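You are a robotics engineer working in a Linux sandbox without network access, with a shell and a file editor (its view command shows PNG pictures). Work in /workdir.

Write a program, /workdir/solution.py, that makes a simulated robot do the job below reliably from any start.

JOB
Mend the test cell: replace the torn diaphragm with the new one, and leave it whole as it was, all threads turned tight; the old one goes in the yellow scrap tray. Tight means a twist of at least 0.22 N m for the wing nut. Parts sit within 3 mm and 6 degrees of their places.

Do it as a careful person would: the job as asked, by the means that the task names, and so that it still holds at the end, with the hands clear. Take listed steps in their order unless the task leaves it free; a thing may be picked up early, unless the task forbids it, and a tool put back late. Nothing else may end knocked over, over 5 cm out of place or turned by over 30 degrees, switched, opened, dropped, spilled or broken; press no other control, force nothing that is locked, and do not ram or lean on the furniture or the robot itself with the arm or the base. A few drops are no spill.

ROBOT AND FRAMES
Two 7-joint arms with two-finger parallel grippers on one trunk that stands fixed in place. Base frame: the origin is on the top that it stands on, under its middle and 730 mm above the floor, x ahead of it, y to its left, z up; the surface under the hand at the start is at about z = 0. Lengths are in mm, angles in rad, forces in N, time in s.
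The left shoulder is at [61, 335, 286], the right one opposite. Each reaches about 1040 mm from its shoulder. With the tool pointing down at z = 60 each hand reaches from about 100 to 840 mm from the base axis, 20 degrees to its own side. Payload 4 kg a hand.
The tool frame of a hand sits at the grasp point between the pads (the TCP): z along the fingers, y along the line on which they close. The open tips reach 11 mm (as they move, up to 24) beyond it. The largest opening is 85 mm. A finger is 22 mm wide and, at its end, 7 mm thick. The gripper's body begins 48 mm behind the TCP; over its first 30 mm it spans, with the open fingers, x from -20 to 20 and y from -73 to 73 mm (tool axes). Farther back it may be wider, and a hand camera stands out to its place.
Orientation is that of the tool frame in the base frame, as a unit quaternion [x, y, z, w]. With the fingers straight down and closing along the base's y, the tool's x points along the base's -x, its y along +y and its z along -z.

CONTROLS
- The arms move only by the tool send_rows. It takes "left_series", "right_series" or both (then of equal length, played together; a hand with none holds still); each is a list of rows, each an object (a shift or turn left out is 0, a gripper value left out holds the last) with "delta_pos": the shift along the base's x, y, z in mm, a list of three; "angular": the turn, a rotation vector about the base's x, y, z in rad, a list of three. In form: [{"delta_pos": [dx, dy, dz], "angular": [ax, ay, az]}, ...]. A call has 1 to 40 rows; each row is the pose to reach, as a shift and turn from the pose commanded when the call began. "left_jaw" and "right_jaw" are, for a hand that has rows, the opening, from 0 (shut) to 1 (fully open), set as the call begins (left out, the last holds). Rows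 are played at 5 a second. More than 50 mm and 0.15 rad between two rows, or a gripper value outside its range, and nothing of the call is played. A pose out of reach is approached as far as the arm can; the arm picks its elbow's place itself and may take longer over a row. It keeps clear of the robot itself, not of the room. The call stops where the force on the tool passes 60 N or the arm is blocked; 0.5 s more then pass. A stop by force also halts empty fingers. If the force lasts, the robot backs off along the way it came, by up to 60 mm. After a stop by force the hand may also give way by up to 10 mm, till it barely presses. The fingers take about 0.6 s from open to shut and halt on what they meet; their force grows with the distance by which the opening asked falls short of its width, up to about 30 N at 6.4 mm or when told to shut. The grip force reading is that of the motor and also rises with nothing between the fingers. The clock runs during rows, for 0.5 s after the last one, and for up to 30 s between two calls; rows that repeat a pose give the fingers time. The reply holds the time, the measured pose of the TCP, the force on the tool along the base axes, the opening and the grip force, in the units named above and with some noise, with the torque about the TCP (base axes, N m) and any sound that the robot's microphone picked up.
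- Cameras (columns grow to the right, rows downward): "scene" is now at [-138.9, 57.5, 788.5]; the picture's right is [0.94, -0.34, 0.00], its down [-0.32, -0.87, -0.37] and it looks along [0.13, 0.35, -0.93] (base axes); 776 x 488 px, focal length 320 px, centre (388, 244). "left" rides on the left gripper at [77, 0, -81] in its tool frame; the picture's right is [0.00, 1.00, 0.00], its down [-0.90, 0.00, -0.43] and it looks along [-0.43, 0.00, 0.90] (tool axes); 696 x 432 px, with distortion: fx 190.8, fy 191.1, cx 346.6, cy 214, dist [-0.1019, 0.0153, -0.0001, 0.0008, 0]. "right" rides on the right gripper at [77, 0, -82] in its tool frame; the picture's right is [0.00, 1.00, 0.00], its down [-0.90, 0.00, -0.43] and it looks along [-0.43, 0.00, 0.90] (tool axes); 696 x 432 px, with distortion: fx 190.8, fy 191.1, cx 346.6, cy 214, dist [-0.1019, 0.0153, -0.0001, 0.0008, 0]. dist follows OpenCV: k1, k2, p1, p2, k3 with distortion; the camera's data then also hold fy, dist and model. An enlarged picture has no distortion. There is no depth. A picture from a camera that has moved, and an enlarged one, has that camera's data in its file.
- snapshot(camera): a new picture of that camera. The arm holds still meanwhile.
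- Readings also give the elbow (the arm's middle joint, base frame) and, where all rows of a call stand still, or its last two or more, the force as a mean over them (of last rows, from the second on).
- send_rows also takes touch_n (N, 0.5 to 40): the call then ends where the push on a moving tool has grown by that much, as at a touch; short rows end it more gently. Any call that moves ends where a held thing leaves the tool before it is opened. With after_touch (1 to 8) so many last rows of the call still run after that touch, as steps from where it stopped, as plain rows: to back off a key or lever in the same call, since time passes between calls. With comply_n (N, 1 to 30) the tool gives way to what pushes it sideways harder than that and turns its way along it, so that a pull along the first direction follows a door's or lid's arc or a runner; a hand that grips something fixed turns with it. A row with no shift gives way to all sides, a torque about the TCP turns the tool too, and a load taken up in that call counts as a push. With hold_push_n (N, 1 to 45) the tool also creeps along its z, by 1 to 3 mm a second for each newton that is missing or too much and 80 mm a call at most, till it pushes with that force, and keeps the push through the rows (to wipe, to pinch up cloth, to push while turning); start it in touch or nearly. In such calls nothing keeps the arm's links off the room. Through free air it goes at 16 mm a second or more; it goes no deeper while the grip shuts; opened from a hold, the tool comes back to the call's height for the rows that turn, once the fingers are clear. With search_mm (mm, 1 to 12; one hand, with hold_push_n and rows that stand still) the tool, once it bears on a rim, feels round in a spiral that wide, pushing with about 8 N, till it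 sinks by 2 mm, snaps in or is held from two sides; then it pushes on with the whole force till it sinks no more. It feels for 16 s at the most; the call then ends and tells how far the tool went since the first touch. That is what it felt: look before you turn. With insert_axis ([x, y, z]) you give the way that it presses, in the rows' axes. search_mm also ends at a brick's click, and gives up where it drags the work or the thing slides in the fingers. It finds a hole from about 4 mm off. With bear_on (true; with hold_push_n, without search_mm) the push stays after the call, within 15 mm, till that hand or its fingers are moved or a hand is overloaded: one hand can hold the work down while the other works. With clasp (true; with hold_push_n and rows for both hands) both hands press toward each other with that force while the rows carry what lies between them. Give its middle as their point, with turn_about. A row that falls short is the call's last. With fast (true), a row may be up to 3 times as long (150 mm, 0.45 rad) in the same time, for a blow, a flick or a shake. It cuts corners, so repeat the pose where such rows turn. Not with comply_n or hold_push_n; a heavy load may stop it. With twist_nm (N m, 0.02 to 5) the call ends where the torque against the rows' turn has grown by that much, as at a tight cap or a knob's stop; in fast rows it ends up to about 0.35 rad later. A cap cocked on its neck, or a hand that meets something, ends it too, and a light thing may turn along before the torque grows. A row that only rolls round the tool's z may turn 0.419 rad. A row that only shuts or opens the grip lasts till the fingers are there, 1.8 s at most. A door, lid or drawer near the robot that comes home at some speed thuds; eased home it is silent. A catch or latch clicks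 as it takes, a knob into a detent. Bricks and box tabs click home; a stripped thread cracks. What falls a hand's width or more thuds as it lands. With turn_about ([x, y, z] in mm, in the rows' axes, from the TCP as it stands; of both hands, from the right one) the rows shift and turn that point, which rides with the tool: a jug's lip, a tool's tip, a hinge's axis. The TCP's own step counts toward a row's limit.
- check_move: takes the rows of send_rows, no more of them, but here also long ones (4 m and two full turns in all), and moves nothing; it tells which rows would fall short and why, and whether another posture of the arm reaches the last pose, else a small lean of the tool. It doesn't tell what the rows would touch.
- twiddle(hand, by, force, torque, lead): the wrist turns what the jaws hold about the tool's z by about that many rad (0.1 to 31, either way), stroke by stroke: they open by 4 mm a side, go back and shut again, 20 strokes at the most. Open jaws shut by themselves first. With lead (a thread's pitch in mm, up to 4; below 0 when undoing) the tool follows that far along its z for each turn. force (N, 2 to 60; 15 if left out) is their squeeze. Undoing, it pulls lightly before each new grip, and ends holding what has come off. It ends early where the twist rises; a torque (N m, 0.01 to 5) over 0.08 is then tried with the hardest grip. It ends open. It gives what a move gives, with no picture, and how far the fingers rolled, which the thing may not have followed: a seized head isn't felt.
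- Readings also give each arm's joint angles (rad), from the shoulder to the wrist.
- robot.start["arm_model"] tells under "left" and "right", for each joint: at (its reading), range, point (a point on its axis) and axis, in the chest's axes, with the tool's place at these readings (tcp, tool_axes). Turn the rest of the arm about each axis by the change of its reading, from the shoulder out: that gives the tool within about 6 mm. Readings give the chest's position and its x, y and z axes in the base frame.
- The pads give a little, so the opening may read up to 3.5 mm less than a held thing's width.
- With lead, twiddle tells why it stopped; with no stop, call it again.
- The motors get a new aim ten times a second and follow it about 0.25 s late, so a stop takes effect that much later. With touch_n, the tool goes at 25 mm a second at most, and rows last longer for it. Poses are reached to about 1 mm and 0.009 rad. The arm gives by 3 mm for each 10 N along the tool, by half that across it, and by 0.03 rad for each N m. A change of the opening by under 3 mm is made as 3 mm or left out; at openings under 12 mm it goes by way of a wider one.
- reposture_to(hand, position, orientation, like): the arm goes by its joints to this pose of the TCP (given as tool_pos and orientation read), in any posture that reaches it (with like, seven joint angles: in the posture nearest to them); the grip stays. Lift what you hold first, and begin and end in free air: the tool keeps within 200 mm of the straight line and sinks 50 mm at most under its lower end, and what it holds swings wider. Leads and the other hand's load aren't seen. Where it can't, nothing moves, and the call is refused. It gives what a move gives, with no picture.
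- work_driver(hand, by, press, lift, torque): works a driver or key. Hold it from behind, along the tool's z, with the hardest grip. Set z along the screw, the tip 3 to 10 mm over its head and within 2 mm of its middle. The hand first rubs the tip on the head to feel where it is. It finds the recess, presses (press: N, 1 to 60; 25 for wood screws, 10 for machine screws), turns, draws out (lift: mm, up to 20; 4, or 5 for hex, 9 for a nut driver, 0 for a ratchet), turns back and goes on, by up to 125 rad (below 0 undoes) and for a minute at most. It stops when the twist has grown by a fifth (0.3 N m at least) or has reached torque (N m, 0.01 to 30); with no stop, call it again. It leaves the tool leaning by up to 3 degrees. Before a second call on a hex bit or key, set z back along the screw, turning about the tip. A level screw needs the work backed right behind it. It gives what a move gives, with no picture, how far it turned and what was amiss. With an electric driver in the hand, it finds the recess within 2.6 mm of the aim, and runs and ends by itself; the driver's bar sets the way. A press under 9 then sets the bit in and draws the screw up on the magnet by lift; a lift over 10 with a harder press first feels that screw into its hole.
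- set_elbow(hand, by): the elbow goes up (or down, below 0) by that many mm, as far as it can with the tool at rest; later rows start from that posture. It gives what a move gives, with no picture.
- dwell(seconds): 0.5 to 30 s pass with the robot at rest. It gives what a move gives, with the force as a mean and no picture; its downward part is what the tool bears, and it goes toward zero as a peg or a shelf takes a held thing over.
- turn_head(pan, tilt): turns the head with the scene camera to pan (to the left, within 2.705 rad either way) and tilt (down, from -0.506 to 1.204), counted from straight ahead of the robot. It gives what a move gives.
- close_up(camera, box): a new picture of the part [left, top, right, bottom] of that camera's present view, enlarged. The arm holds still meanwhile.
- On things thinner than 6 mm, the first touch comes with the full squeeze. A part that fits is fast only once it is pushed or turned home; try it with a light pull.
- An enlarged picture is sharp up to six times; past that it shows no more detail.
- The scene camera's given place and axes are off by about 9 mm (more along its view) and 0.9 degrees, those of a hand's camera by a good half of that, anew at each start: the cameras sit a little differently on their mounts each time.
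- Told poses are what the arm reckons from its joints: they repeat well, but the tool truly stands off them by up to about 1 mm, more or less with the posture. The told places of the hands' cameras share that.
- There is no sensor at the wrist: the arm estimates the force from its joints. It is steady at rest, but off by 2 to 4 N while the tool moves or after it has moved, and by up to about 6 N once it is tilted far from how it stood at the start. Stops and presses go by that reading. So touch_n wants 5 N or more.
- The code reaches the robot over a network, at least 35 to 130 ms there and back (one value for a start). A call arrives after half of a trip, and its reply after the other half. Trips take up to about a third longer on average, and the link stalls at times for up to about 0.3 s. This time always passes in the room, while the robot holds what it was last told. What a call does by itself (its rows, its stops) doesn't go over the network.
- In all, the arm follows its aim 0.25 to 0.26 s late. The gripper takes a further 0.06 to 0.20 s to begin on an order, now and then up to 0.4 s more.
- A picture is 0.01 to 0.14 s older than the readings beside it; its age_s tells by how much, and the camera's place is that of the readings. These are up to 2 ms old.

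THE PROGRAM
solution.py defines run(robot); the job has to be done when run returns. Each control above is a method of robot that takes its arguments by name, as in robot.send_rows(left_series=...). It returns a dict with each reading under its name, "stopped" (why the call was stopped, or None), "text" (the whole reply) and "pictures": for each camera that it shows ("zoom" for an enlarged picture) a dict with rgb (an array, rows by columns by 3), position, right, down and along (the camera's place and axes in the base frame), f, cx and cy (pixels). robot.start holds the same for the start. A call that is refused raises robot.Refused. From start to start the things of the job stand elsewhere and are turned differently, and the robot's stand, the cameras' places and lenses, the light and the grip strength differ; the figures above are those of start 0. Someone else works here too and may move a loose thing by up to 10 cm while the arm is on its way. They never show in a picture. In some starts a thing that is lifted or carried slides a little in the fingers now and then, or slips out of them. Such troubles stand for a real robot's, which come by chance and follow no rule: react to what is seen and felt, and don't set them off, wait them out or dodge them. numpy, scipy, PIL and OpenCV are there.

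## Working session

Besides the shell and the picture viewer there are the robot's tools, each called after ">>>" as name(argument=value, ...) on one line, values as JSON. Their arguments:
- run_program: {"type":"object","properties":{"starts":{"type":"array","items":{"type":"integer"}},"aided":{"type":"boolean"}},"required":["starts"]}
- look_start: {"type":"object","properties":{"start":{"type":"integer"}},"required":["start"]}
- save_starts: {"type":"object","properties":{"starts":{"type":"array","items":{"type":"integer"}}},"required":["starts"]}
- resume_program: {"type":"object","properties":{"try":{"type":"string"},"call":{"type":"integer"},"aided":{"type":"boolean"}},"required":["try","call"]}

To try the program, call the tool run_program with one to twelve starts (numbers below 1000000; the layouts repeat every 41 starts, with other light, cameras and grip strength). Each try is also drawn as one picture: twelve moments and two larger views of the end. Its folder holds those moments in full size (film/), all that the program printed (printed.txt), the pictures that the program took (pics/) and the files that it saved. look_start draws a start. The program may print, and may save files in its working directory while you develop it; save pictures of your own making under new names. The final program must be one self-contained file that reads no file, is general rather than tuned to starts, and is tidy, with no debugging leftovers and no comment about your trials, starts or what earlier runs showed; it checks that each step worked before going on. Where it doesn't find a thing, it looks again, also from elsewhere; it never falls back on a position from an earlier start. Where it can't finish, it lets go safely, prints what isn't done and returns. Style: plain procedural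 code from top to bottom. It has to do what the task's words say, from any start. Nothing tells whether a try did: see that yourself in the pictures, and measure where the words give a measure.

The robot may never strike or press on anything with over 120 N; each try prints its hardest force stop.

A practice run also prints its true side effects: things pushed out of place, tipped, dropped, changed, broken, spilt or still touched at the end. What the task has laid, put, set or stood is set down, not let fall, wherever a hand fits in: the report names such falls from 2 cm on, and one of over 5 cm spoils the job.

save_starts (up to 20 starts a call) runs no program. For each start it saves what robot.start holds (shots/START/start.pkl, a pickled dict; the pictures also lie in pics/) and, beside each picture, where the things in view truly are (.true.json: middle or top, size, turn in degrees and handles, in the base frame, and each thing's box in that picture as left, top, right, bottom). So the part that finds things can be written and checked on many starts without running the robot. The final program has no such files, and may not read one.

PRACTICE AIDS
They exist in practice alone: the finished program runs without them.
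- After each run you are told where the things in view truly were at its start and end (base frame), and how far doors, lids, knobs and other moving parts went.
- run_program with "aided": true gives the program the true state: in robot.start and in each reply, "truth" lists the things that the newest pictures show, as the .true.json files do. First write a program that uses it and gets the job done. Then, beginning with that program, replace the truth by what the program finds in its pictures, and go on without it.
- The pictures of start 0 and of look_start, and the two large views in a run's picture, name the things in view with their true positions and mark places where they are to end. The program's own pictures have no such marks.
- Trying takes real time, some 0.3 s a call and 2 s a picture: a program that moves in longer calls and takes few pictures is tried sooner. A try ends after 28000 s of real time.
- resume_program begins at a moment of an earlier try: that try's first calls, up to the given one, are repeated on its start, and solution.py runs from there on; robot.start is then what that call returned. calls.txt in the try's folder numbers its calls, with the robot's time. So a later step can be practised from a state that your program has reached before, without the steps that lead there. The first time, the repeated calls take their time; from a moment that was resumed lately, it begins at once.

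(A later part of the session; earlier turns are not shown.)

>>> run_program(starts=[302,329,331,334,337,340,342,345,348,351,353,356])

```text
start 302: the program ran to its end; ended at 1226 s after 692 calls; force stops 0; side effects: none; picture: runs/059_start302/film.png
truly, at the start (base frame, mm): new diaphragm middle [68.0, 78.0, 10.0], turned -91.0 degrees; clamp ring middle [226.0, 226.0, 46.0], turned -135.0 degrees; cell cover middle [226.0, 226.0, 72.0], turned -135.0 degrees; wing nut middle [274.0, 274.0, 75.0], turned -135.0 degrees; wing nut middle [178.0, 178.0, 75.0], turned -135.0 degrees; yellow scrap tray top [392.0, 350.0, 4.0], turned -135.0 degrees; leaflet middle [510.0, 149.0, 133.0], turned -139.0 degrees; air hose middle [459.0, 657.0, 3.0]; air hose middle [530.0, 587.0, 3.0]; hose plug middle [511.0, 740.0, 8.0], turned 122.0 degrees; hose plug middle [542.0, 708.0, 8.0], turned -19.0 degrees; hose plug middle [581.0, 669.0, 8.0], turned 103.0 degrees; hose plug middle [612.0, 638.0, 8.0], turned -32.0 degrees; scrap tray middle [392.0, 350.0, 14.0], turned -135.0 degrees
truly, at the end (base frame, mm): new diaphragm middle [226.0, 227.0, 45.0], turned -106.0 degrees; clamp ring middle [226.0, 226.0, 46.0], turned -135.0 degrees; cell cover middle [225.0, 226.0, 72.0], turned -135.0 degrees; wing nut middle [274.0, 274.0, 75.0], turned -79.0 degrees; wing nut middle [178.0, 178.0, 75.0], turned 64.0 degrees; torn diaphragm middle [389.0, 336.0, 14.0], turned -120.0 degrees; yellow scrap tray top [393.0, 350.0, 4.0], turned -135.0 degrees; scrap tray middle [393.0, 350.0, 14.0], turned -135.0 degrees; leaflet middle [510.0, 149.0, 133.0], turned -139.0 degrees
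The spring has slipped out of the fingers.
The test cell is mended and the torn diaphragm lies in the tray.

start 329: the program ran to its end; ended at 1294 s after 749 calls; force stops 0; side effects: none; picture: runs/059_start329/film.png
truly, at the start (base frame, mm): new diaphragm middle [81.0, 86.0, 10.0], turned -63.0 degrees; clamp ring middle [226.0, 226.0, 46.0], turned -135.0 degrees; cell cover middle [226.0, 226.0, 72.0], turned -135.0 degrees; wing nut middle [274.0, 274.0, 75.0], turned -135.0 degrees; wing nut middle [178.0, 178.0, 75.0], turned -135.0 degrees; yellow scrap tray top [392.0, 350.0, 4.0], turned -135.0 degrees; leaflet middle [418.0, 64.0, 133.0], turned -127.0 degrees; air hose middle [459.0, 657.0, 3.0]; air hose middle [530.0, 587.0, 3.0]; hose plug middle [542.0, 708.0, 8.0], turned -19.0 degrees; hose plug middle [511.0, 740.0, 8.0], turned 122.0 degrees; hose plug middle [581.0, 669.0, 8.0], turned 103.0 degrees; hose plug middle [612.0, 638.0, 8.0], turned -32.0 degrees; scrap tray middle [392.0, 350.0, 14.0], turned -135.0 degrees
truly, at the end (base frame, mm): new diaphragm middle [226.0, 226.0, 46.0], turned -65.0 degrees; clamp ring middle [227.0, 227.0, 46.0], turned -139.0 degrees; piston middle [226.0, 226.0, 53.0], turned -110.0 degrees; spring middle [-41.0, -152.0, 16.0], turned -134.0 degrees; spring cap middle [-60.0, 194.0, 8.0], turned -104.0 degrees; cell cover middle [14.0, 156.0, 19.0], turned -150.0 degrees; wing nut middle [178.0, 86.0, 14.0], turned -180.0 degrees; wing nut middle [237.0, 336.0, 14.0], turned 75.0 degrees; torn diaphragm middle [376.0, 332.0, 14.0], turned -151.0 degrees; yellow scrap tray top [392.0, 350.0, 4.0], turned -135.0 degrees; leaflet middle [418.0, 64.0, 133.0], turned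 -127.0 degrees; blanking plug middle [-55.0, -89.0, 12.0], turned -146.0 degrees; square bung middle [-55.0, -183.0, 9.0], turned -141.0 degrees; stud cap middle [-102.0, -42.0, 12.0], turned -133.0 degrees; gaiter middle [-105.0, -137.0, 18.0], turned -137.0 degrees; stud cap middle [-148.0, 4.0, 12.0], turned -125.0 degrees
The spring has slipped out of the fingers.
Stopped: the spring was not found within reach. Not done: put the cell together; put the wing nuts on; tighten the wing nuts.

start 331: the program ran to its end; ended at 1174 s after 682 calls; force stops 0; side effects: none; picture: runs/059_start331/film.png
truly, at the start (base frame, mm): new diaphragm middle [284.0, 144.0, 10.0], turned 14.0 degrees; clamp ring middle [156.0, 156.0, 46.0], turned -135.0 degrees; cell cover middle [156.0, 156.0, 72.0], turned -135.0 degrees; wing nut middle [204.0, 204.0, 75.0], turned -135.0 degrees; wing nut middle [107.0, 107.0, 75.0], turned -135.0 degrees; yellow scrap tray top [322.0, 279.0, 4.0], turned -135.0 degrees; leaflet middle [417.0, 44.0, 133.0], turned -139.0 degrees; air hose middle [459.0, 516.0, 3.0]; air hose middle [388.0, 586.0, 3.0]; hose plug middle [511.0, 598.0, 8.0], turned 103.0 degrees; hose plug middle [542.0, 567.0, 8.0], turned -32.0 degrees; hose plug middle [471.0, 638.0, 8.0], turned -19.0 degrees; hose plug middle [440.0, 669.0, 8.0], turned 122.0 degrees; scrap tray middle [322.0, 279.0, 14.0], turned -135.0 degrees
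truly, at the end (base frame, mm): new diaphragm middle [156.0, 156.0, 45.0], turned 29.0 degrees; cell cover middle [155.0, 155.0, 72.0], turned -135.0 degrees; wing nut middle [204.0, 204.0, 75.0], turned 109.0 degrees; wing nut middle [107.0, 107.0, 75.0], turned 44.0 degrees; torn diaphragm middle [323.0, 280.0, 14.0], turned -150.0 degrees; yellow scrap tray top [322.0, 279.0, 4.0], turned -135.0 degrees; scrap tray middle [322.0, 279.0, 14.0], turned -135.0 degrees; leaflet middle [417.0, 44.0, 133.0], turned -139.0 degrees; hose plug middle [440.0, 669.0, 8.0], turned 122.0 degrees; hose plug middle [471.0, 638.0, 8.0], turned -19.0 degrees; air hose middle [388.0, 586.0, 3.0]
The test cell is mended and the torn diaphragm lies in the tray.

start 334: the program ran to its end; ended at 1093 s after 646 calls; force stops 0; side effects: none; picture: runs/059_start334/film.png
truly, at the start (base frame, mm): new diaphragm middle [9.0, 142.0, 10.0], turned 51.0 degrees; clamp ring middle [156.0, 156.0, 46.0], turned -135.0 degrees; cell cover middle [156.0, 156.0, 72.0], turned -135.0 degrees; wing nut middle [204.0, 204.0, 75.0], turned -135.0 degrees; wing nut middle [107.0, 107.0, 75.0], turned -135.0 degrees; yellow scrap tray top [322.0, 279.0, 4.0], turned -135.0 degrees; leaflet middle [338.0, -31.0, 133.0], turned -139.0 degrees; air hose middle [459.0, 516.0, 3.0]; air hose middle [388.0, 586.0, 3.0]; hose plug middle [511.0, 598.0, 8.0], turned 103.0 degrees; hose plug middle [471.0, 638.0, 8.0], turned -19.0 degrees; hose plug middle [542.0, 567.0, 8.0], turned -32.0 degrees; hose plug middle [440.0, 669.0, 8.0], turned 122.0 degrees; scrap tray middle [322.0, 279.0, 14.0], turned -135.0 degrees
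truly, at the end (base frame, mm): cell cover middle [156.0, 156.0, 72.0], turned -135.0 degrees; wing nut middle [204.0, 204.0, 75.0], turned 107.0 degrees; wing nut middle [107.0, 107.0, 75.0], turned 46.0 degrees; torn diaphragm middle [322.0, 279.0, 14.0], turned -150.0 degrees; yellow scrap tray top [322.0, 279.0, 4.0], turned -135.0 degrees; scrap tray middle [322.0, 279.0, 14.0], turned -135.0 degrees; leaflet middle [338.0, -31.0, 133.0], turned -139.0 degrees; hose plug middle [440.0, 669.0, 8.0], turned 122.0 degrees; air hose middle [388.0, 586.0, 3.0]; hose plug middle [471.0, 638.0, 8.0], turned -19.0 degrees
The test cell is mended and the torn diaphragm lies in the tray.

start 337: the program ran to its end; ended at 1124 s after 664 calls; force stops 0; side effects: none; picture: runs/059_start337/film.png
truly, at the start (base frame, mm): new diaphragm middle [85.0, 93.0, 10.0], turned 174.0 degrees; clamp ring middle [226.0, 226.0, 46.0], turned -135.0 degrees; cell cover middle [226.0, 226.0, 72.0], turned -135.0 degrees; wing nut middle [274.0, 274.0, 75.0], turned -135.0 degrees; wing nut middle [178.0, 178.0, 75.0], turned -135.0 degrees; yellow scrap tray top [392.0, 350.0, 4.0], turned -135.0 degrees; leaflet middle [419.0, 21.0, 133.0], turned -131.0 degrees; scrap tray middle [392.0, 350.0, 14.0], turned -135.0 degrees; air hose middle [530.0, 587.0, 3.0]; air hose middle [459.0, 657.0, 3.0]; hose plug middle [581.0, 669.0, 8.0], turned 103.0 degrees; hose plug middle [612.0, 638.0, 8.0], turned -32.0 degrees; hose plug middle [542.0, 708.0, 8.0], turned -19.0 degrees; hose plug middle [511.0, 740.0, 8.0], turned 122.0 degrees
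truly, at the end (base frame, mm): new diaphragm middle [227.0, 227.0, 45.0], turned 174.0 degrees; cell cover middle [227.0, 226.0, 72.0], turned -135.0 degrees; wing nut middle [274.0, 274.0, 75.0], turned -80.0 degrees; wing nut middle [178.0, 178.0, 75.0], turned 63.0 degrees; torn diaphragm middle [385.0, 342.0, 14.0], turned -120.0 degrees; yellow scrap tray top [393.0, 350.0, 4.0], turned -135.0 degrees; scrap tray middle [393.0, 350.0, 14.0], turned -135.0 degrees; leaflet middle [419.0, 21.0, 133.0], turned -131.0 degrees
The test cell is mended and the torn diaphragm lies in the tray.

start 340: the program ran to its end; ended at 1209 s after 697 calls; force stops 0; side effects: none; picture: runs/059_start340/film.png
truly, at the start (base frame, mm): new diaphragm middle [267.0, 179.0, 10.0], turned -4.0 degrees; clamp ring middle [156.0, 226.0, 46.0], turned -135.0 degrees; cell cover middle [156.0, 226.0, 72.0], turned -135.0 degrees; wing nut middle [204.0, 274.0, 75.0], turned -135.0 degrees; wing nut middle [107.0, 178.0, 75.0], turned -135.0 degrees; yellow scrap tray top [322.0, 350.0, 4.0], turned -135.0 degrees; leaflet middle [391.0, 77.0, 133.0], turned -136.0 degrees; air hose middle [459.0, 587.0, 3.0]; air hose middle [388.0, 657.0, 3.0]; scrap tray middle [322.0, 350.0, 14.0], turned -135.0 degrees; hose plug middle [511.0, 669.0, 8.0], turned 103.0 degrees; hose plug middle [542.0, 638.0, 8.0], turned -32.0 degrees; hose plug middle [471.0, 708.0, 8.0], turned -19.0 degrees; hose plug middle [440.0, 740.0, 8.0], turned 122.0 degrees
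truly, at the end (base frame, mm): new diaphragm middle [155.0, 227.0, 45.0], turned 10.0 degrees; cell cover middle [156.0, 227.0, 72.0], turned -135.0 degrees; wing nut middle [204.0, 274.0, 75.0], turned -101.0 degrees; wing nut middle [107.0, 178.0, 75.0], turned 100.0 degrees; torn diaphragm middle [323.0, 351.0, 14.0], turned -150.0 degrees; yellow scrap tray top [322.0, 350.0, 4.0], turned -135.0 degrees; scrap tray middle [322.0, 350.0, 14.0], turned -135.0 degrees; leaflet middle [391.0, 77.0, 133.0], turned -136.0 degrees
The spring has slipped out of the fingers.
The cover has slipped out of the fingers.
The test cell is mended and the torn diaphragm lies in the tray.

start 342: the program ran to its end; ended at 1245 s after 708 calls; force stops 0; side effects: none; picture: runs/059_start342/film.png
truly, at the start (base frame, mm): new diaphragm middle [41.0, 132.0, 10.0], turned 50.0 degrees; clamp ring middle [226.0, 226.0, 46.0], turned -135.0 degrees; cell cover middle [226.0, 226.0, 72.0], turned -135.0 degrees; wing nut middle [274.0, 274.0, 75.0], turned -135.0 degrees; wing nut middle [178.0, 178.0, 75.0], turned -135.0 degrees; yellow scrap tray top [392.0, 350.0, 4.0], turned -135.0 degrees; air hose middle [459.0, 657.0, 3.0]; air hose middle [530.0, 587.0, 3.0]; hose plug middle [542.0, 708.0, 8.0], turned -19.0 degrees; hose plug middle [581.0, 669.0, 8.0], turned 103.0 degrees; hose plug middle [511.0, 740.0, 8.0], turned 122.0 degrees; hose plug middle [612.0, 638.0, 8.0], turned -32.0 degrees; leaflet middle [496.0, 110.0, 133.0], turned -140.0 degrees; scrap tray middle [392.0, 350.0, 14.0], turned -135.0 degrees
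truly, at the end (base frame, mm): clamp ring middle [226.0, 227.0, 46.0], turned -135.0 degrees; cell cover middle [227.0, 227.0, 72.0], turned -135.0 degrees; wing nut middle [274.0, 274.0, 75.0], turned -78.0 degrees; wing nut middle [178.0, 178.0, 75.0], turned 75.0 degrees; torn diaphragm middle [390.0, 336.0, 14.0], turned -120.0 degrees; yellow scrap tray top [393.0, 350.0, 4.0], turned -135.0 degrees; scrap tray middle [393.0, 350.0, 14.0], turned -135.0 degrees; leaflet middle [496.0, 110.0, 133.0], turned -140.0 degrees
The first wing nut has slipped out of the fingers.
The test cell is mended and the torn diaphragm lies in the tray.

start 345: the program ran to its end; ended at 1223 s after 674 calls; force stops 0; side effects: none; picture: runs/059_start345/film.png
truly, at the start (base frame, mm): new diaphragm middle [287.0, 210.0, 10.0], turned 18.0 degrees; clamp ring middle [156.0, 226.0, 46.0], turned -135.0 degrees; cell cover middle [156.0, 226.0, 72.0], turned -135.0 degrees; wing nut middle [204.0, 274.0, 75.0], turned -135.0 degrees; wing nut middle [107.0, 178.0, 75.0], turned -135.0 degrees; yellow scrap tray top [322.0, 350.0, 4.0], turned -135.0 degrees; leaflet middle [336.0, 6.0, 133.0], turned -127.0 degrees; air hose middle [459.0, 587.0, 3.0]; scrap tray middle [322.0, 350.0, 14.0], turned -135.0 degrees; air hose middle [388.0, 657.0, 3.0]; hose plug middle [542.0, 638.0, 8.0], turned -32.0 degrees; hose plug middle [511.0, 669.0, 8.0], turned 103.0 degrees; hose plug middle [471.0, 708.0, 8.0], turned -19.0 degrees; hose plug middle [440.0, 740.0, 8.0], turned 122.0 degrees
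truly, at the end (base frame, mm): new diaphragm middle [156.0, 227.0, 45.0], turned -89.0 degrees; cell cover middle [155.0, 226.0, 72.0], turned -135.0 degrees; wing nut middle [204.0, 274.0, 75.0], turned -90.0 degrees; wing nut middle [107.0, 178.0, 75.0], turned 61.0 degrees; torn diaphragm middle [316.0, 319.0, 14.0], turned 179.0 degrees; yellow scrap tray top [322.0, 350.0, 4.0], turned -135.0 degrees; scrap tray middle [322.0, 350.0, 14.0], turned -135.0 degrees; leaflet middle [336.0, 6.0, 133.0], turned -127.0 degrees
The test cell is mended and the torn diaphragm lies in the tray.

start 348: the program ran to its end; ended at 1116 s after 646 calls; force stops 0; side effects: none; picture: runs/059_start348/film.png
truly, at the start (base frame, mm): new diaphragm middle [8.0, 208.0, 10.0], turned 115.0 degrees; clamp ring middle [156.0, 156.0, 46.0], turned -135.0 degrees; cell cover middle [156.0, 156.0, 72.0], turned -135.0 degrees; wing nut middle [204.0, 204.0, 75.0], turned -135.0 degrees; wing nut middle [107.0, 107.0, 75.0], turned -135.0 degrees; yellow scrap tray top [322.0, 279.0, 4.0], turned -135.0 degrees; leaflet middle [350.0, 15.0, 133.0], turned -129.0 degrees; hose plug middle [471.0, 638.0, 8.0], turned -19.0 degrees; hose plug middle [440.0, 669.0, 8.0], turned 122.0 degrees; air hose middle [388.0, 586.0, 3.0]; hose plug middle [511.0, 598.0, 8.0], turned 103.0 degrees; air hose middle [459.0, 516.0, 3.0]; hose plug middle [542.0, 567.0, 8.0], turned -32.0 degrees; scrap tray middle [322.0, 279.0, 14.0], turned -135.0 degrees
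truly, at the end (base frame, mm): cell cover middle [155.0, 155.0, 72.0], turned -135.0 degrees; wing nut middle [204.0, 204.0, 75.0], turned 106.0 degrees; wing nut middle [107.0, 107.0, 75.0], turned 37.0 degrees; torn diaphragm middle [322.0, 281.0, 14.0], turned -150.0 degrees; yellow scrap tray top [322.0, 279.0, 4.0], turned -135.0 degrees; scrap tray middle [322.0, 279.0, 14.0], turned -135.0 degrees; leaflet middle [350.0, 15.0, 133.0], turned -129.0 degrees; hose plug middle [440.0, 669.0, 8.0], turned 122.0 degrees
The test cell is mended and the torn diaphragm lies in the tray.

start 351: the program ran to its end; ended at 1182 s after 658 calls; force stops 0; side effects: none; picture: runs/059_start351/film.png
truly, at the start (base frame, mm): new diaphragm middle [89.0, 58.0, 10.0], turned 39.0 degrees; clamp ring middle [156.0, 226.0, 46.0], turned -135.0 degrees; cell cover middle [156.0, 226.0, 72.0], turned -135.0 degrees; wing nut middle [204.0, 274.0, 75.0], turned -135.0 degrees; wing nut middle [107.0, 178.0, 75.0], turned -135.0 degrees; yellow scrap tray top [322.0, 350.0, 4.0], turned -135.0 degrees; leaflet middle [392.0, 83.0, 133.0], turned -122.0 degrees; air hose middle [459.0, 587.0, 3.0]; air hose middle [388.0, 657.0, 3.0]; hose plug middle [542.0, 638.0, 8.0], turned -32.0 degrees; hose plug middle [511.0, 669.0, 8.0], turned 103.0 degrees; hose plug middle [471.0, 708.0, 8.0], turned -19.0 degrees; hose plug middle [440.0, 740.0, 8.0], turned 122.0 degrees; scrap tray middle [322.0, 350.0, 14.0], turned -135.0 degrees
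truly, at the end (base frame, mm): new diaphragm middle [155.0, 227.0, 45.0], turned 39.0 degrees; cell cover middle [155.0, 227.0, 72.0], turned -135.0 degrees; wing nut middle [204.0, 274.0, 75.0], turned -90.0 degrees; wing nut middle [107.0, 178.0, 75.0], turned 53.0 degrees; torn diaphragm middle [314.0, 321.0, 14.0], turned 180.0 degrees; yellow scrap tray top [322.0, 350.0, 4.0], turned -135.0 degrees; scrap tray middle [322.0, 350.0, 14.0], turned -135.0 degrees; leaflet middle [392.0, 83.0, 133.0], turned -122.0 degrees
The test cell is mended and the torn diaphragm lies in the tray.

start 353: the program ran to its end; ended at 1222 s after 754 calls; force stops 0; side effects: none; picture: runs/059_start353/film.png
truly, at the start (base frame, mm): new diaphragm middle [88.0, 118.0, 10.0], turned 134.0 degrees; clamp ring middle [226.0, 226.0, 46.0], turned -135.0 degrees; cell cover middle [226.0, 226.0, 72.0], turned -135.0 degrees; wing nut middle [274.0, 274.0, 75.0], turned -135.0 degrees; wing nut middle [178.0, 178.0, 75.0], turned -135.0 degrees; yellow scrap tray top [392.0, 350.0, 4.0], turned -135.0 degrees; leaflet middle [485.0, 126.0, 133.0], turned -131.0 degrees; air hose middle [530.0, 587.0, 3.0]; air hose middle [459.0, 657.0, 3.0]; scrap tray middle [392.0, 350.0, 14.0], turned -135.0 degrees; hose plug middle [581.0, 669.0, 8.0], turned 103.0 degrees; hose plug middle [542.0, 708.0, 8.0], turned -19.0 degrees; hose plug middle [612.0, 638.0, 8.0], turned -32.0 degrees; hose plug middle [511.0, 740.0, 8.0], turned 122.0 degrees
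truly, at the end (base frame, mm): clamp ring middle [226.0, 227.0, 46.0], turned -134.0 degrees; cell cover middle [227.0, 227.0, 72.0], turned -135.0 degrees; wing nut middle [274.0, 274.0, 75.0], turned 100.0 degrees; wing nut middle [178.0, 178.0, 75.0], turned 83.0 degrees; torn diaphragm middle [384.0, 340.0, 14.0], turned -119.0 degrees; yellow scrap tray top [393.0, 350.0, 4.0], turned -135.0 degrees; scrap tray middle [393.0, 350.0, 14.0], turned -135.0 degrees; leaflet middle [485.0, 126.0, 133.0], turned -131.0 degrees
The clamp ring has slipped out of the fingers.
The spring has slipped out of the fingers.
The test cell is mended and the torn diaphragm lies in the tray.

start 356: the program ran to its end; ended at 1129 s after 664 calls; force stops 0; side effects: none; picture: runs/059_start356/film.png
truly, at the start (base frame, mm): new diaphragm middle [65.0, 145.0, 10.0], turned -120.0 degrees; clamp ring middle [226.0, 226.0, 46.0], turned -135.0 degrees; cell cover middle [226.0, 226.0, 72.0], turned -135.0 degrees; wing nut middle [274.0, 274.0, 75.0], turned -135.0 degrees; wing nut middle [178.0, 178.0, 75.0], turned -135.0 degrees; yellow scrap tray top [392.0, 350.0, 4.0], turned -135.0 degrees; leaflet middle [488.0, 94.0, 133.0], turned -140.0 degrees; air hose middle [459.0, 657.0, 3.0]; air hose middle [530.0, 587.0, 3.0]; hose plug middle [511.0, 740.0, 8.0], turned 122.0 degrees; hose plug middle [542.0, 708.0, 8.0], turned -19.0 degrees; hose plug middle [581.0, 669.0, 8.0], turned 103.0 degrees; hose plug middle [612.0, 638.0, 8.0], turned -32.0 degrees; scrap tray middle [392.0, 350.0, 14.0], turned -135.0 degrees
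truly, at the end (base frame, mm): clamp ring middle [226.0, 226.0, 46.0], turned -135.0 degrees; cell cover middle [226.0, 226.0, 72.0], turned -135.0 degrees; wing nut middle [274.0, 274.0, 75.0], turned -78.0 degrees; wing nut middle [178.0, 178.0, 75.0], turned 69.0 degrees; torn diaphragm middle [389.0, 336.0, 14.0], turned -120.0 degrees; yellow scrap tray top [393.0, 350.0, 4.0], turned -135.0 degrees; scrap tray middle [393.0, 350.0, 14.0], turned -135.0 degrees; leaflet middle [488.0, 94.0, 133.0], turned -140.0 degrees
The test cell is mended and the torn diaphragm lies in the tray.
```

```bash
cd /workdir; cmp solution.py dev/solution_clean_059.py && echo same; wc solution.py; ls runs | grep 059; cat runs/059_start329/printed.txt | tail -40; cat dev/fin.py
```

```text
same
 1800 10603 83744 solution.py
059_start302
059_start329
059_start331
059_start334
059_start337
059_start340
059_start342
059_start345
059_start348
059_start351
059_start353
059_start356
The spring has slipped out of the fingers.
Stopped: the spring was not found within reach. Not done: put the cell together; put the wing nuts on; tighten the wing nuts.
"""fin.py run start... : close-ups after each release in the cell"""
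import sys, glob, json, re, numpy as np, cv2
run=sys.argv[1]; rows=[]
for s in sys.argv[2:]:
    d='/workdir/runs/%s_start%s/pics/'%(run,s); Z=[]
    for p in sorted(glob.glob(d+'*_zoom.json'), key=lambda p:int(re.findall(r'(\d+)_zoom',p)[0])):
        j=json.load(open(p)); im=cv2.imread(p[:-4]+'png'); h,w=im.shape[:2]
        R=np.array([j['right'],j['down'],j['along']]).T; e=np.array(j['position'])
        ray=R@np.array([(w/2-j['cx'])/j['f'],(h/2-j['cy'])/j['f'],1])
        Z.append((int(re.findall(r'(\d+)_zoom',p)[0]),e,ray,im))
    hit=lambda z,h: (z[1]+z[2]*(h-z[1][2])/z[2][2])[:2]
    cell=np.median([hit(z,40) for z in Z[1:6]],0)
    near=[z for z in Z if min(np.linalg.norm(hit(z,h)-cell) for h in (45,53,60,72,78))<9 ]
    last=near[-6:]
    ims=[]
    for z in last+[Z[-1]]:
        h,w=z[3].shape[:2]; im=cv2.resize(z[3][:, (w-h)//2:(w+h)//2] if w>h else z[3],(250,250),interpolation=cv2.INTER_AREA)
        cv2.putText(im,'%s #%d'%(s,z[0]),(4,16),0,0.55,(0,255,255),2); ims.append(im)
    ims+=[np.zeros((250,250,3),np.uint8)]*(7-len(ims))
    rows.append(np.hstack(ims))
cv2.imwrite('/workdir/pics/m.png',np.vstack(rows))
```

```bash
cd /workdir; ls runs/059_start329 runs/059_start329/film; ls runs/059_start329/pics | tail -40; tail -60 runs/059_start329/calls.txt
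```

```text
runs/059_start329:
calls.txt
film
film.png
pics
printed.txt
solution.py

runs/059_start329/film:
00_0s.png
01_48s.png
02_93s.png
03_135s.png
04_204s.png
05_291s.png
06_458s.png
07_628s.png
08_821s.png
09_963s.png
10_1144s.png
11_1294s.png
767_zoom.json
767_zoom.png
770_right.json
770_right.png
771_zoom.json
771_zoom.png
774_right.json
774_right.png
775_zoom.json
775_zoom.png
776_zoom.json
776_zoom.png
780_right.json
780_right.png
781_zoom.json
781_zoom.png
784_right.json
784_right.png
785_zoom.json
785_zoom.png
788_right.json
788_right.png
789_zoom.json
789_zoom.png
792_right.json
792_right.png
793_zoom.json
793_zoom.png
794_zoom.json
794_zoom.png
798_right.json
798_right.png
799_zoom.json
799_zoom.png
802_right.json
802_right.png
803_zoom.json
803_zoom.png
804_zoom.json
804_zoom.png
690 1053.0 s send_rows
691 1053.0 s close_up
692 1054.3 s send_rows
693 1054.3 s check_move
694 1056.5 s send_rows
695 1056.5 s close_up
696 1057.4 s send_rows
697 1058.3 s send_rows
698 1059.3 s send_rows
699 1061.8 s send_rows
700 1065.0 s send_rows
701 1066.6 s send_rows
702 1067.3 s send_rows
703 1067.4 s close_up
704 1067.9 s check_move
705 1068.0 s check_move
706 1070.8 s send_rows
707 1071.6 s send_rows
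708 1071.6 s close_up
709 1073.2 s check_move
710 1073.9 s send_rows
711 1076.5 s send_rows
712 1076.5 s snapshot
713 1076.8 s close_up
714 1093.0 s check_move
715 1094.0 s send_rows
716 1094.1 s snapshot
717 1094.4 s close_up
718 1111.3 s check_move
719 1112.4 s send_rows
720 1112.5 s snapshot
721 1112.8 s close_up
722 1129.4 s close_up
723 1144.4 s check_move
724 1145.8 s send_rows
725 1145.8 s snapshot
726 1146.3 s close_up
727 1162.0 s check_move
728 1163.1 s send_rows
729 1163.2 s snapshot
730 1163.5 s close_up
731 1180.6 s check_move
732 1183.2 s send_rows
733 1183.3 s snapshot
734 1183.7 s close_up
735 1201.0 s check_move
736 1203.8 s send_rows
737 1203.9 s snapshot
738 1204.3 s close_up
739 1223.9 s close_up
740 1239.4 s check_move
741 1241.5 s send_rows
742 1241.6 s snapshot
743 1242.0 s close_up
744 1259.4 s check_move
745 1260.8 s send_rows
746 1260.8 s snapshot
747 1261.2 s close_up
748 1276.8 s close_up
749 1293.9 s send_rows
```

View /workdir/runs/059_start329/film.png

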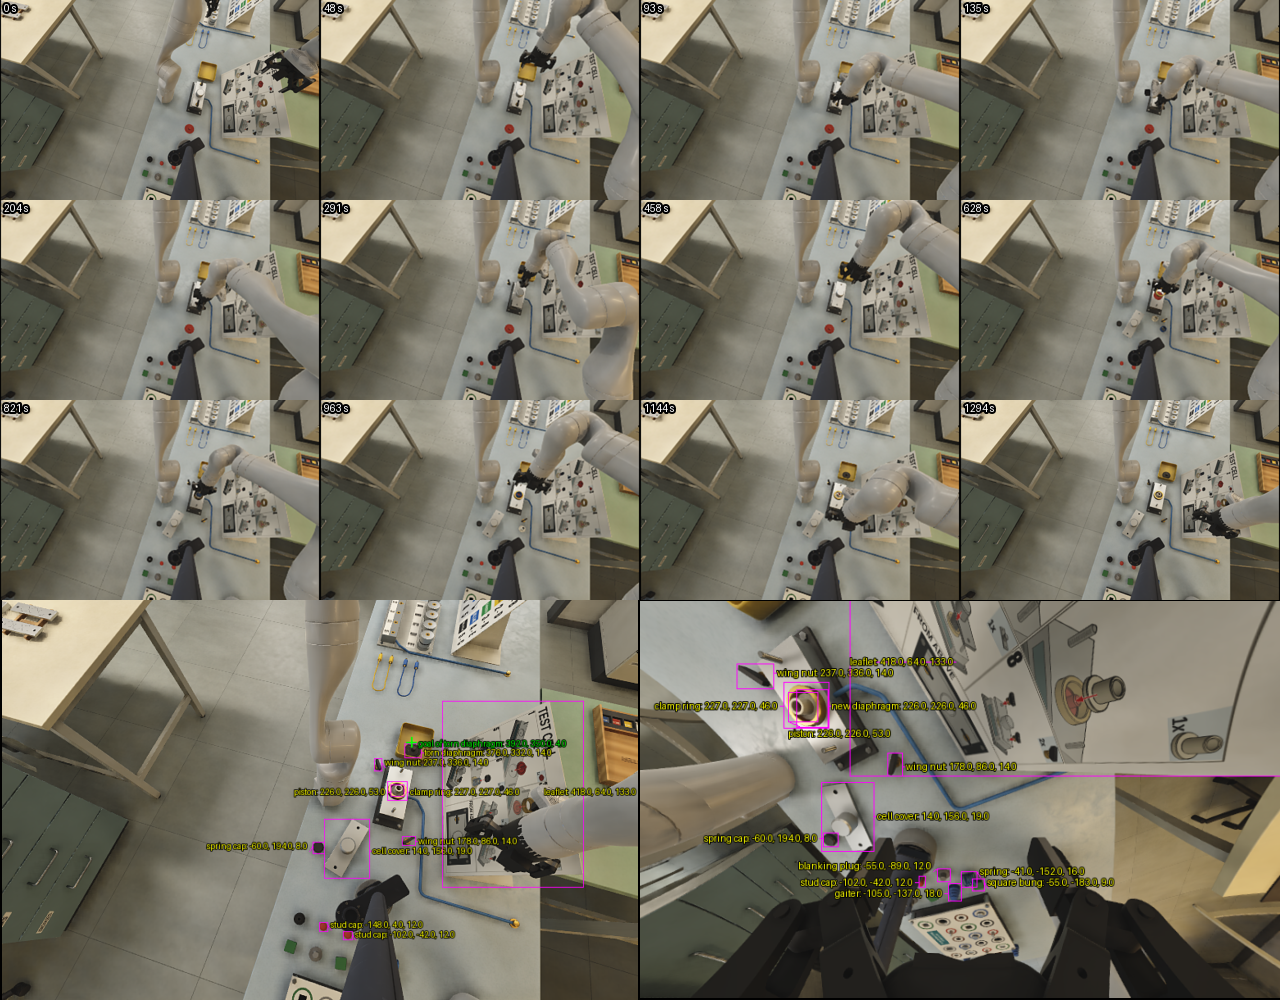

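```bash
cd /workdir; python3 dev/fin.py 059 302 331 334 337 340 342 && cp pics/m.png pics/m1.png; python3 dev/fin.py 059 345 348 351 353 356 && cp pics/m.png pics/m2.png; wc -l src/*; cat runs/059_start329/calls.txt | awk 'NR>=440 && NR<=690' | awk '{printf "%s:%s:%s  ", $1,$2,$4} END{print ""}'
```

```text
   77 src/a_head.py
   97 src/b_shapes.py
   81 src/c_parts.py
  202 src/d_vision.py
  157 src/e_scene.py
  225 src/f_arm.py
  142 src/g_survey.py
  253 src/h_plan.py
  300 src/i_handle.py
  170 src/j_nuts.py
   88 src/k_job.py
 1792 total
440:691.1:close_up  441:691.9:send_rows  442:692.9:send_rows  443:693.8:send_rows  444:696.5:send_rows  445:700.4:send_rows  446:701.2:send_rows  447:701.2:close_up  448:702.1:send_rows  449:703.0:send_rows  450:704.0:send_rows  451:708.6:send_rows  452:710.8:send_rows  453:711.5:send_rows  454:711.6:close_up  455:712.5:send_rows  456:713.4:send_rows  457:714.4:send_rows  458:719.0:send_rows  459:721.1:send_rows  460:722.1:send_rows  461:722.1:close_up  462:723.0:send_rows  463:723.9:send_rows  464:724.9:send_rows  465:729.4:send_rows  466:731.6:send_rows  467:732.3:send_rows  468:732.4:close_up  469:733.4:send_rows  470:734.3:send_rows  471:735.3:send_rows  472:737.8:send_rows  473:741.8:send_rows  474:742.5:send_rows  475:742.6:close_up  476:743.4:send_rows  477:744.4:send_rows  478:745.3:send_rows  479:747.9:send_rows  480:750.5:send_rows  481:751.2:send_rows  482:751.2:close_up  483:752.1:send_rows  484:753.1:send_rows  485:754.0:send_rows  486:757.0:send_rows  487:760.6:send_rows  488:761.3:send_rows  489:761.4:close_up  490:762.2:send_rows  491:763.2:send_rows  492:764.1:send_rows  493:767.1:send_rows  494:770.8:send_rows  495:771.5:send_rows  496:771.6:close_up  497:772.5:send_rows  498:773.4:send_rows  499:774.4:send_rows  500:779.0:send_rows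  501:780.8:send_rows  502:781.5:send_rows  503:781.6:close_up  504:782.4:send_rows  505:783.4:send_rows  506:784.3:send_rows  507:787.2:send_rows  508:790.8:send_rows  509:791.7:send_rows  510:791.7:close_up  511:792.6:send_rows  512:793.5:send_rows  513:794.5:send_rows  514:797.4:send_rows  515:800.8:send_rows  516:801.5:send_rows  517:801.6:close_up  518:802.4:send_rows  519:803.4:send_rows  520:804.4:send_rows  521:807.5:send_rows  522:811.0:send_rows  523:811.7:send_rows  524:811.9:close_up  525:812.7:send_rows  526:813.7:send_rows  527:814.6:send_rows  528:817.3:send_rows  529:820.9:send_rows  530:821.8:send_rows  531:822.5:send_rows  532:822.9:check_move  533:825.6:send_rows  534:825.7:close_up  535:826.7:send_rows  536:827.7:send_rows  537:828.6:send_rows  538:830.0:send_rows  539:831.5:send_rows  540:833.0:send_rows  541:834.0:send_rows  542:834.0:close_up  543:835.0:check_move  544:835.2:check_move  545:836.0:send_rows  546:836.0:close_up  547:838.0:send_rows  548:839.2:send_rows  549:840.7:send_rows  550:842.1:send_rows  551:842.1:close_up  552:843.3:send_rows  553:843.4:check_move  554:846.3:send_rows  555:846.3:close_up  556:847.2:send_rows  557:848.2:send_rows  558:849.1:send_rows  559:853.2:send_rows  560:855.2:send_rows  561:856.0:send_rows  562:856.0:close_up  563:856.8:send_rows  564:857.9:send_rows  565:858.9:send_rows  566:862.7:send_rows  567:865.0:send_rows  568:865.7:send_rows  569:865.8:close_up  570:866.6:send_rows  571:867.6:send_rows  572:868.5:send_rows  573:872.5:send_rows  574:874.6:send_rows  575:875.4:send_rows  576:875.4:close_up  577:876.3:send_rows  578:877.3:send_rows  579:878.2:send_rows  580:882.0:send_rows  581:884.2:send_rows  582:885.1:send_rows  583:885.2:close_up  584:886.0:send_rows  585:887.0:send_rows  586:887.9:send_rows  587:892.0:send_rows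  588:894.2:send_rows  589:895.0:send_rows  590:895.1:close_up  591:895.9:send_rows  592:896.9:send_rows  593:897.8:send_rows  594:903.6:send_rows  595:904.3:send_rows  596:904.5:check_move  597:907.3:send_rows  598:907.4:close_up  599:908.4:send_rows  600:909.4:send_rows  601:910.3:send_rows  602:912.4:send_rows  603:914.0:send_rows  604:915.0:send_rows  605:915.0:close_up  606:916.1:check_move  607:916.2:check_move  608:917.4:send_rows  609:917.4:close_up  610:919.5:send_rows  611:920.4:send_rows  612:922.0:send_rows  613:923.5:send_rows  614:923.6:close_up  615:924.6:send_rows  616:924.7:check_move  617:927.2:send_rows  618:927.3:close_up  619:928.1:send_rows  620:929.1:send_rows  621:930.0:send_rows  622:935.2:send_rows  623:935.9:send_rows  624:936.2:check_move  625:936.7:send_rows  626:937.5:send_rows  627:937.6:check_move  628:938.3:send_rows  629:939.5:send_rows  630:941.0:reposture_to  631:941.0:check_move  632:942.0:send_rows  633:942.0:snapshot  634:942.3:close_up  635:952.7:close_up  636:963.3:close_up  637:975.8:check_move  638:975.9:check_move  639:977.0:send_rows  640:977.0:close_up  641:979.4:send_rows  642:980.6:send_rows  643:982.0:send_rows  644:983.6:send_rows  645:983.6:close_up  646:984.5:send_rows  647:984.8:check_move  648:987.5:send_rows  649:987.6:close_up  650:988.6:send_rows  651:989.8:send_rows  652:990.7:send_rows  653:991.7:send_rows  654:993.0:send_rows  655:994.5:send_rows  656:996.0:send_rows  657:997.0:send_rows  658:997.0:close_up  659:998.3:check_move  660:998.3:check_move  661:999.1:send_rows  662:1001.8:send_rows  663:1001.9:close_up  664:1002.5:check_move  665:1003.3:send_rows  666:1004.6:send_rows  667:1004.6:snapshot  668:1004.9:close_up  669:1012.4:close_up  670:1021.2:close_up  671:1029.0:close_up  672:1039.4:check_move  673:1039.5:check_move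  674:1039.6:check_move  675:1039.8:check_move  676:1039.9:check_move  677:1040.0:check_move  678:1040.0:check_move  679:1042.2:send_rows  680:1043.3:send_rows  681:1043.4:close_up  682:1043.9:check_move  683:1044.0:check_move  684:1046.5:send_rows  685:1047.5:send_rows  686:1047.5:close_up  687:1048.9:send_rows  688:1050.1:send_rows  689:1051.6:send_rows  690:1053.0:send_rows  
```

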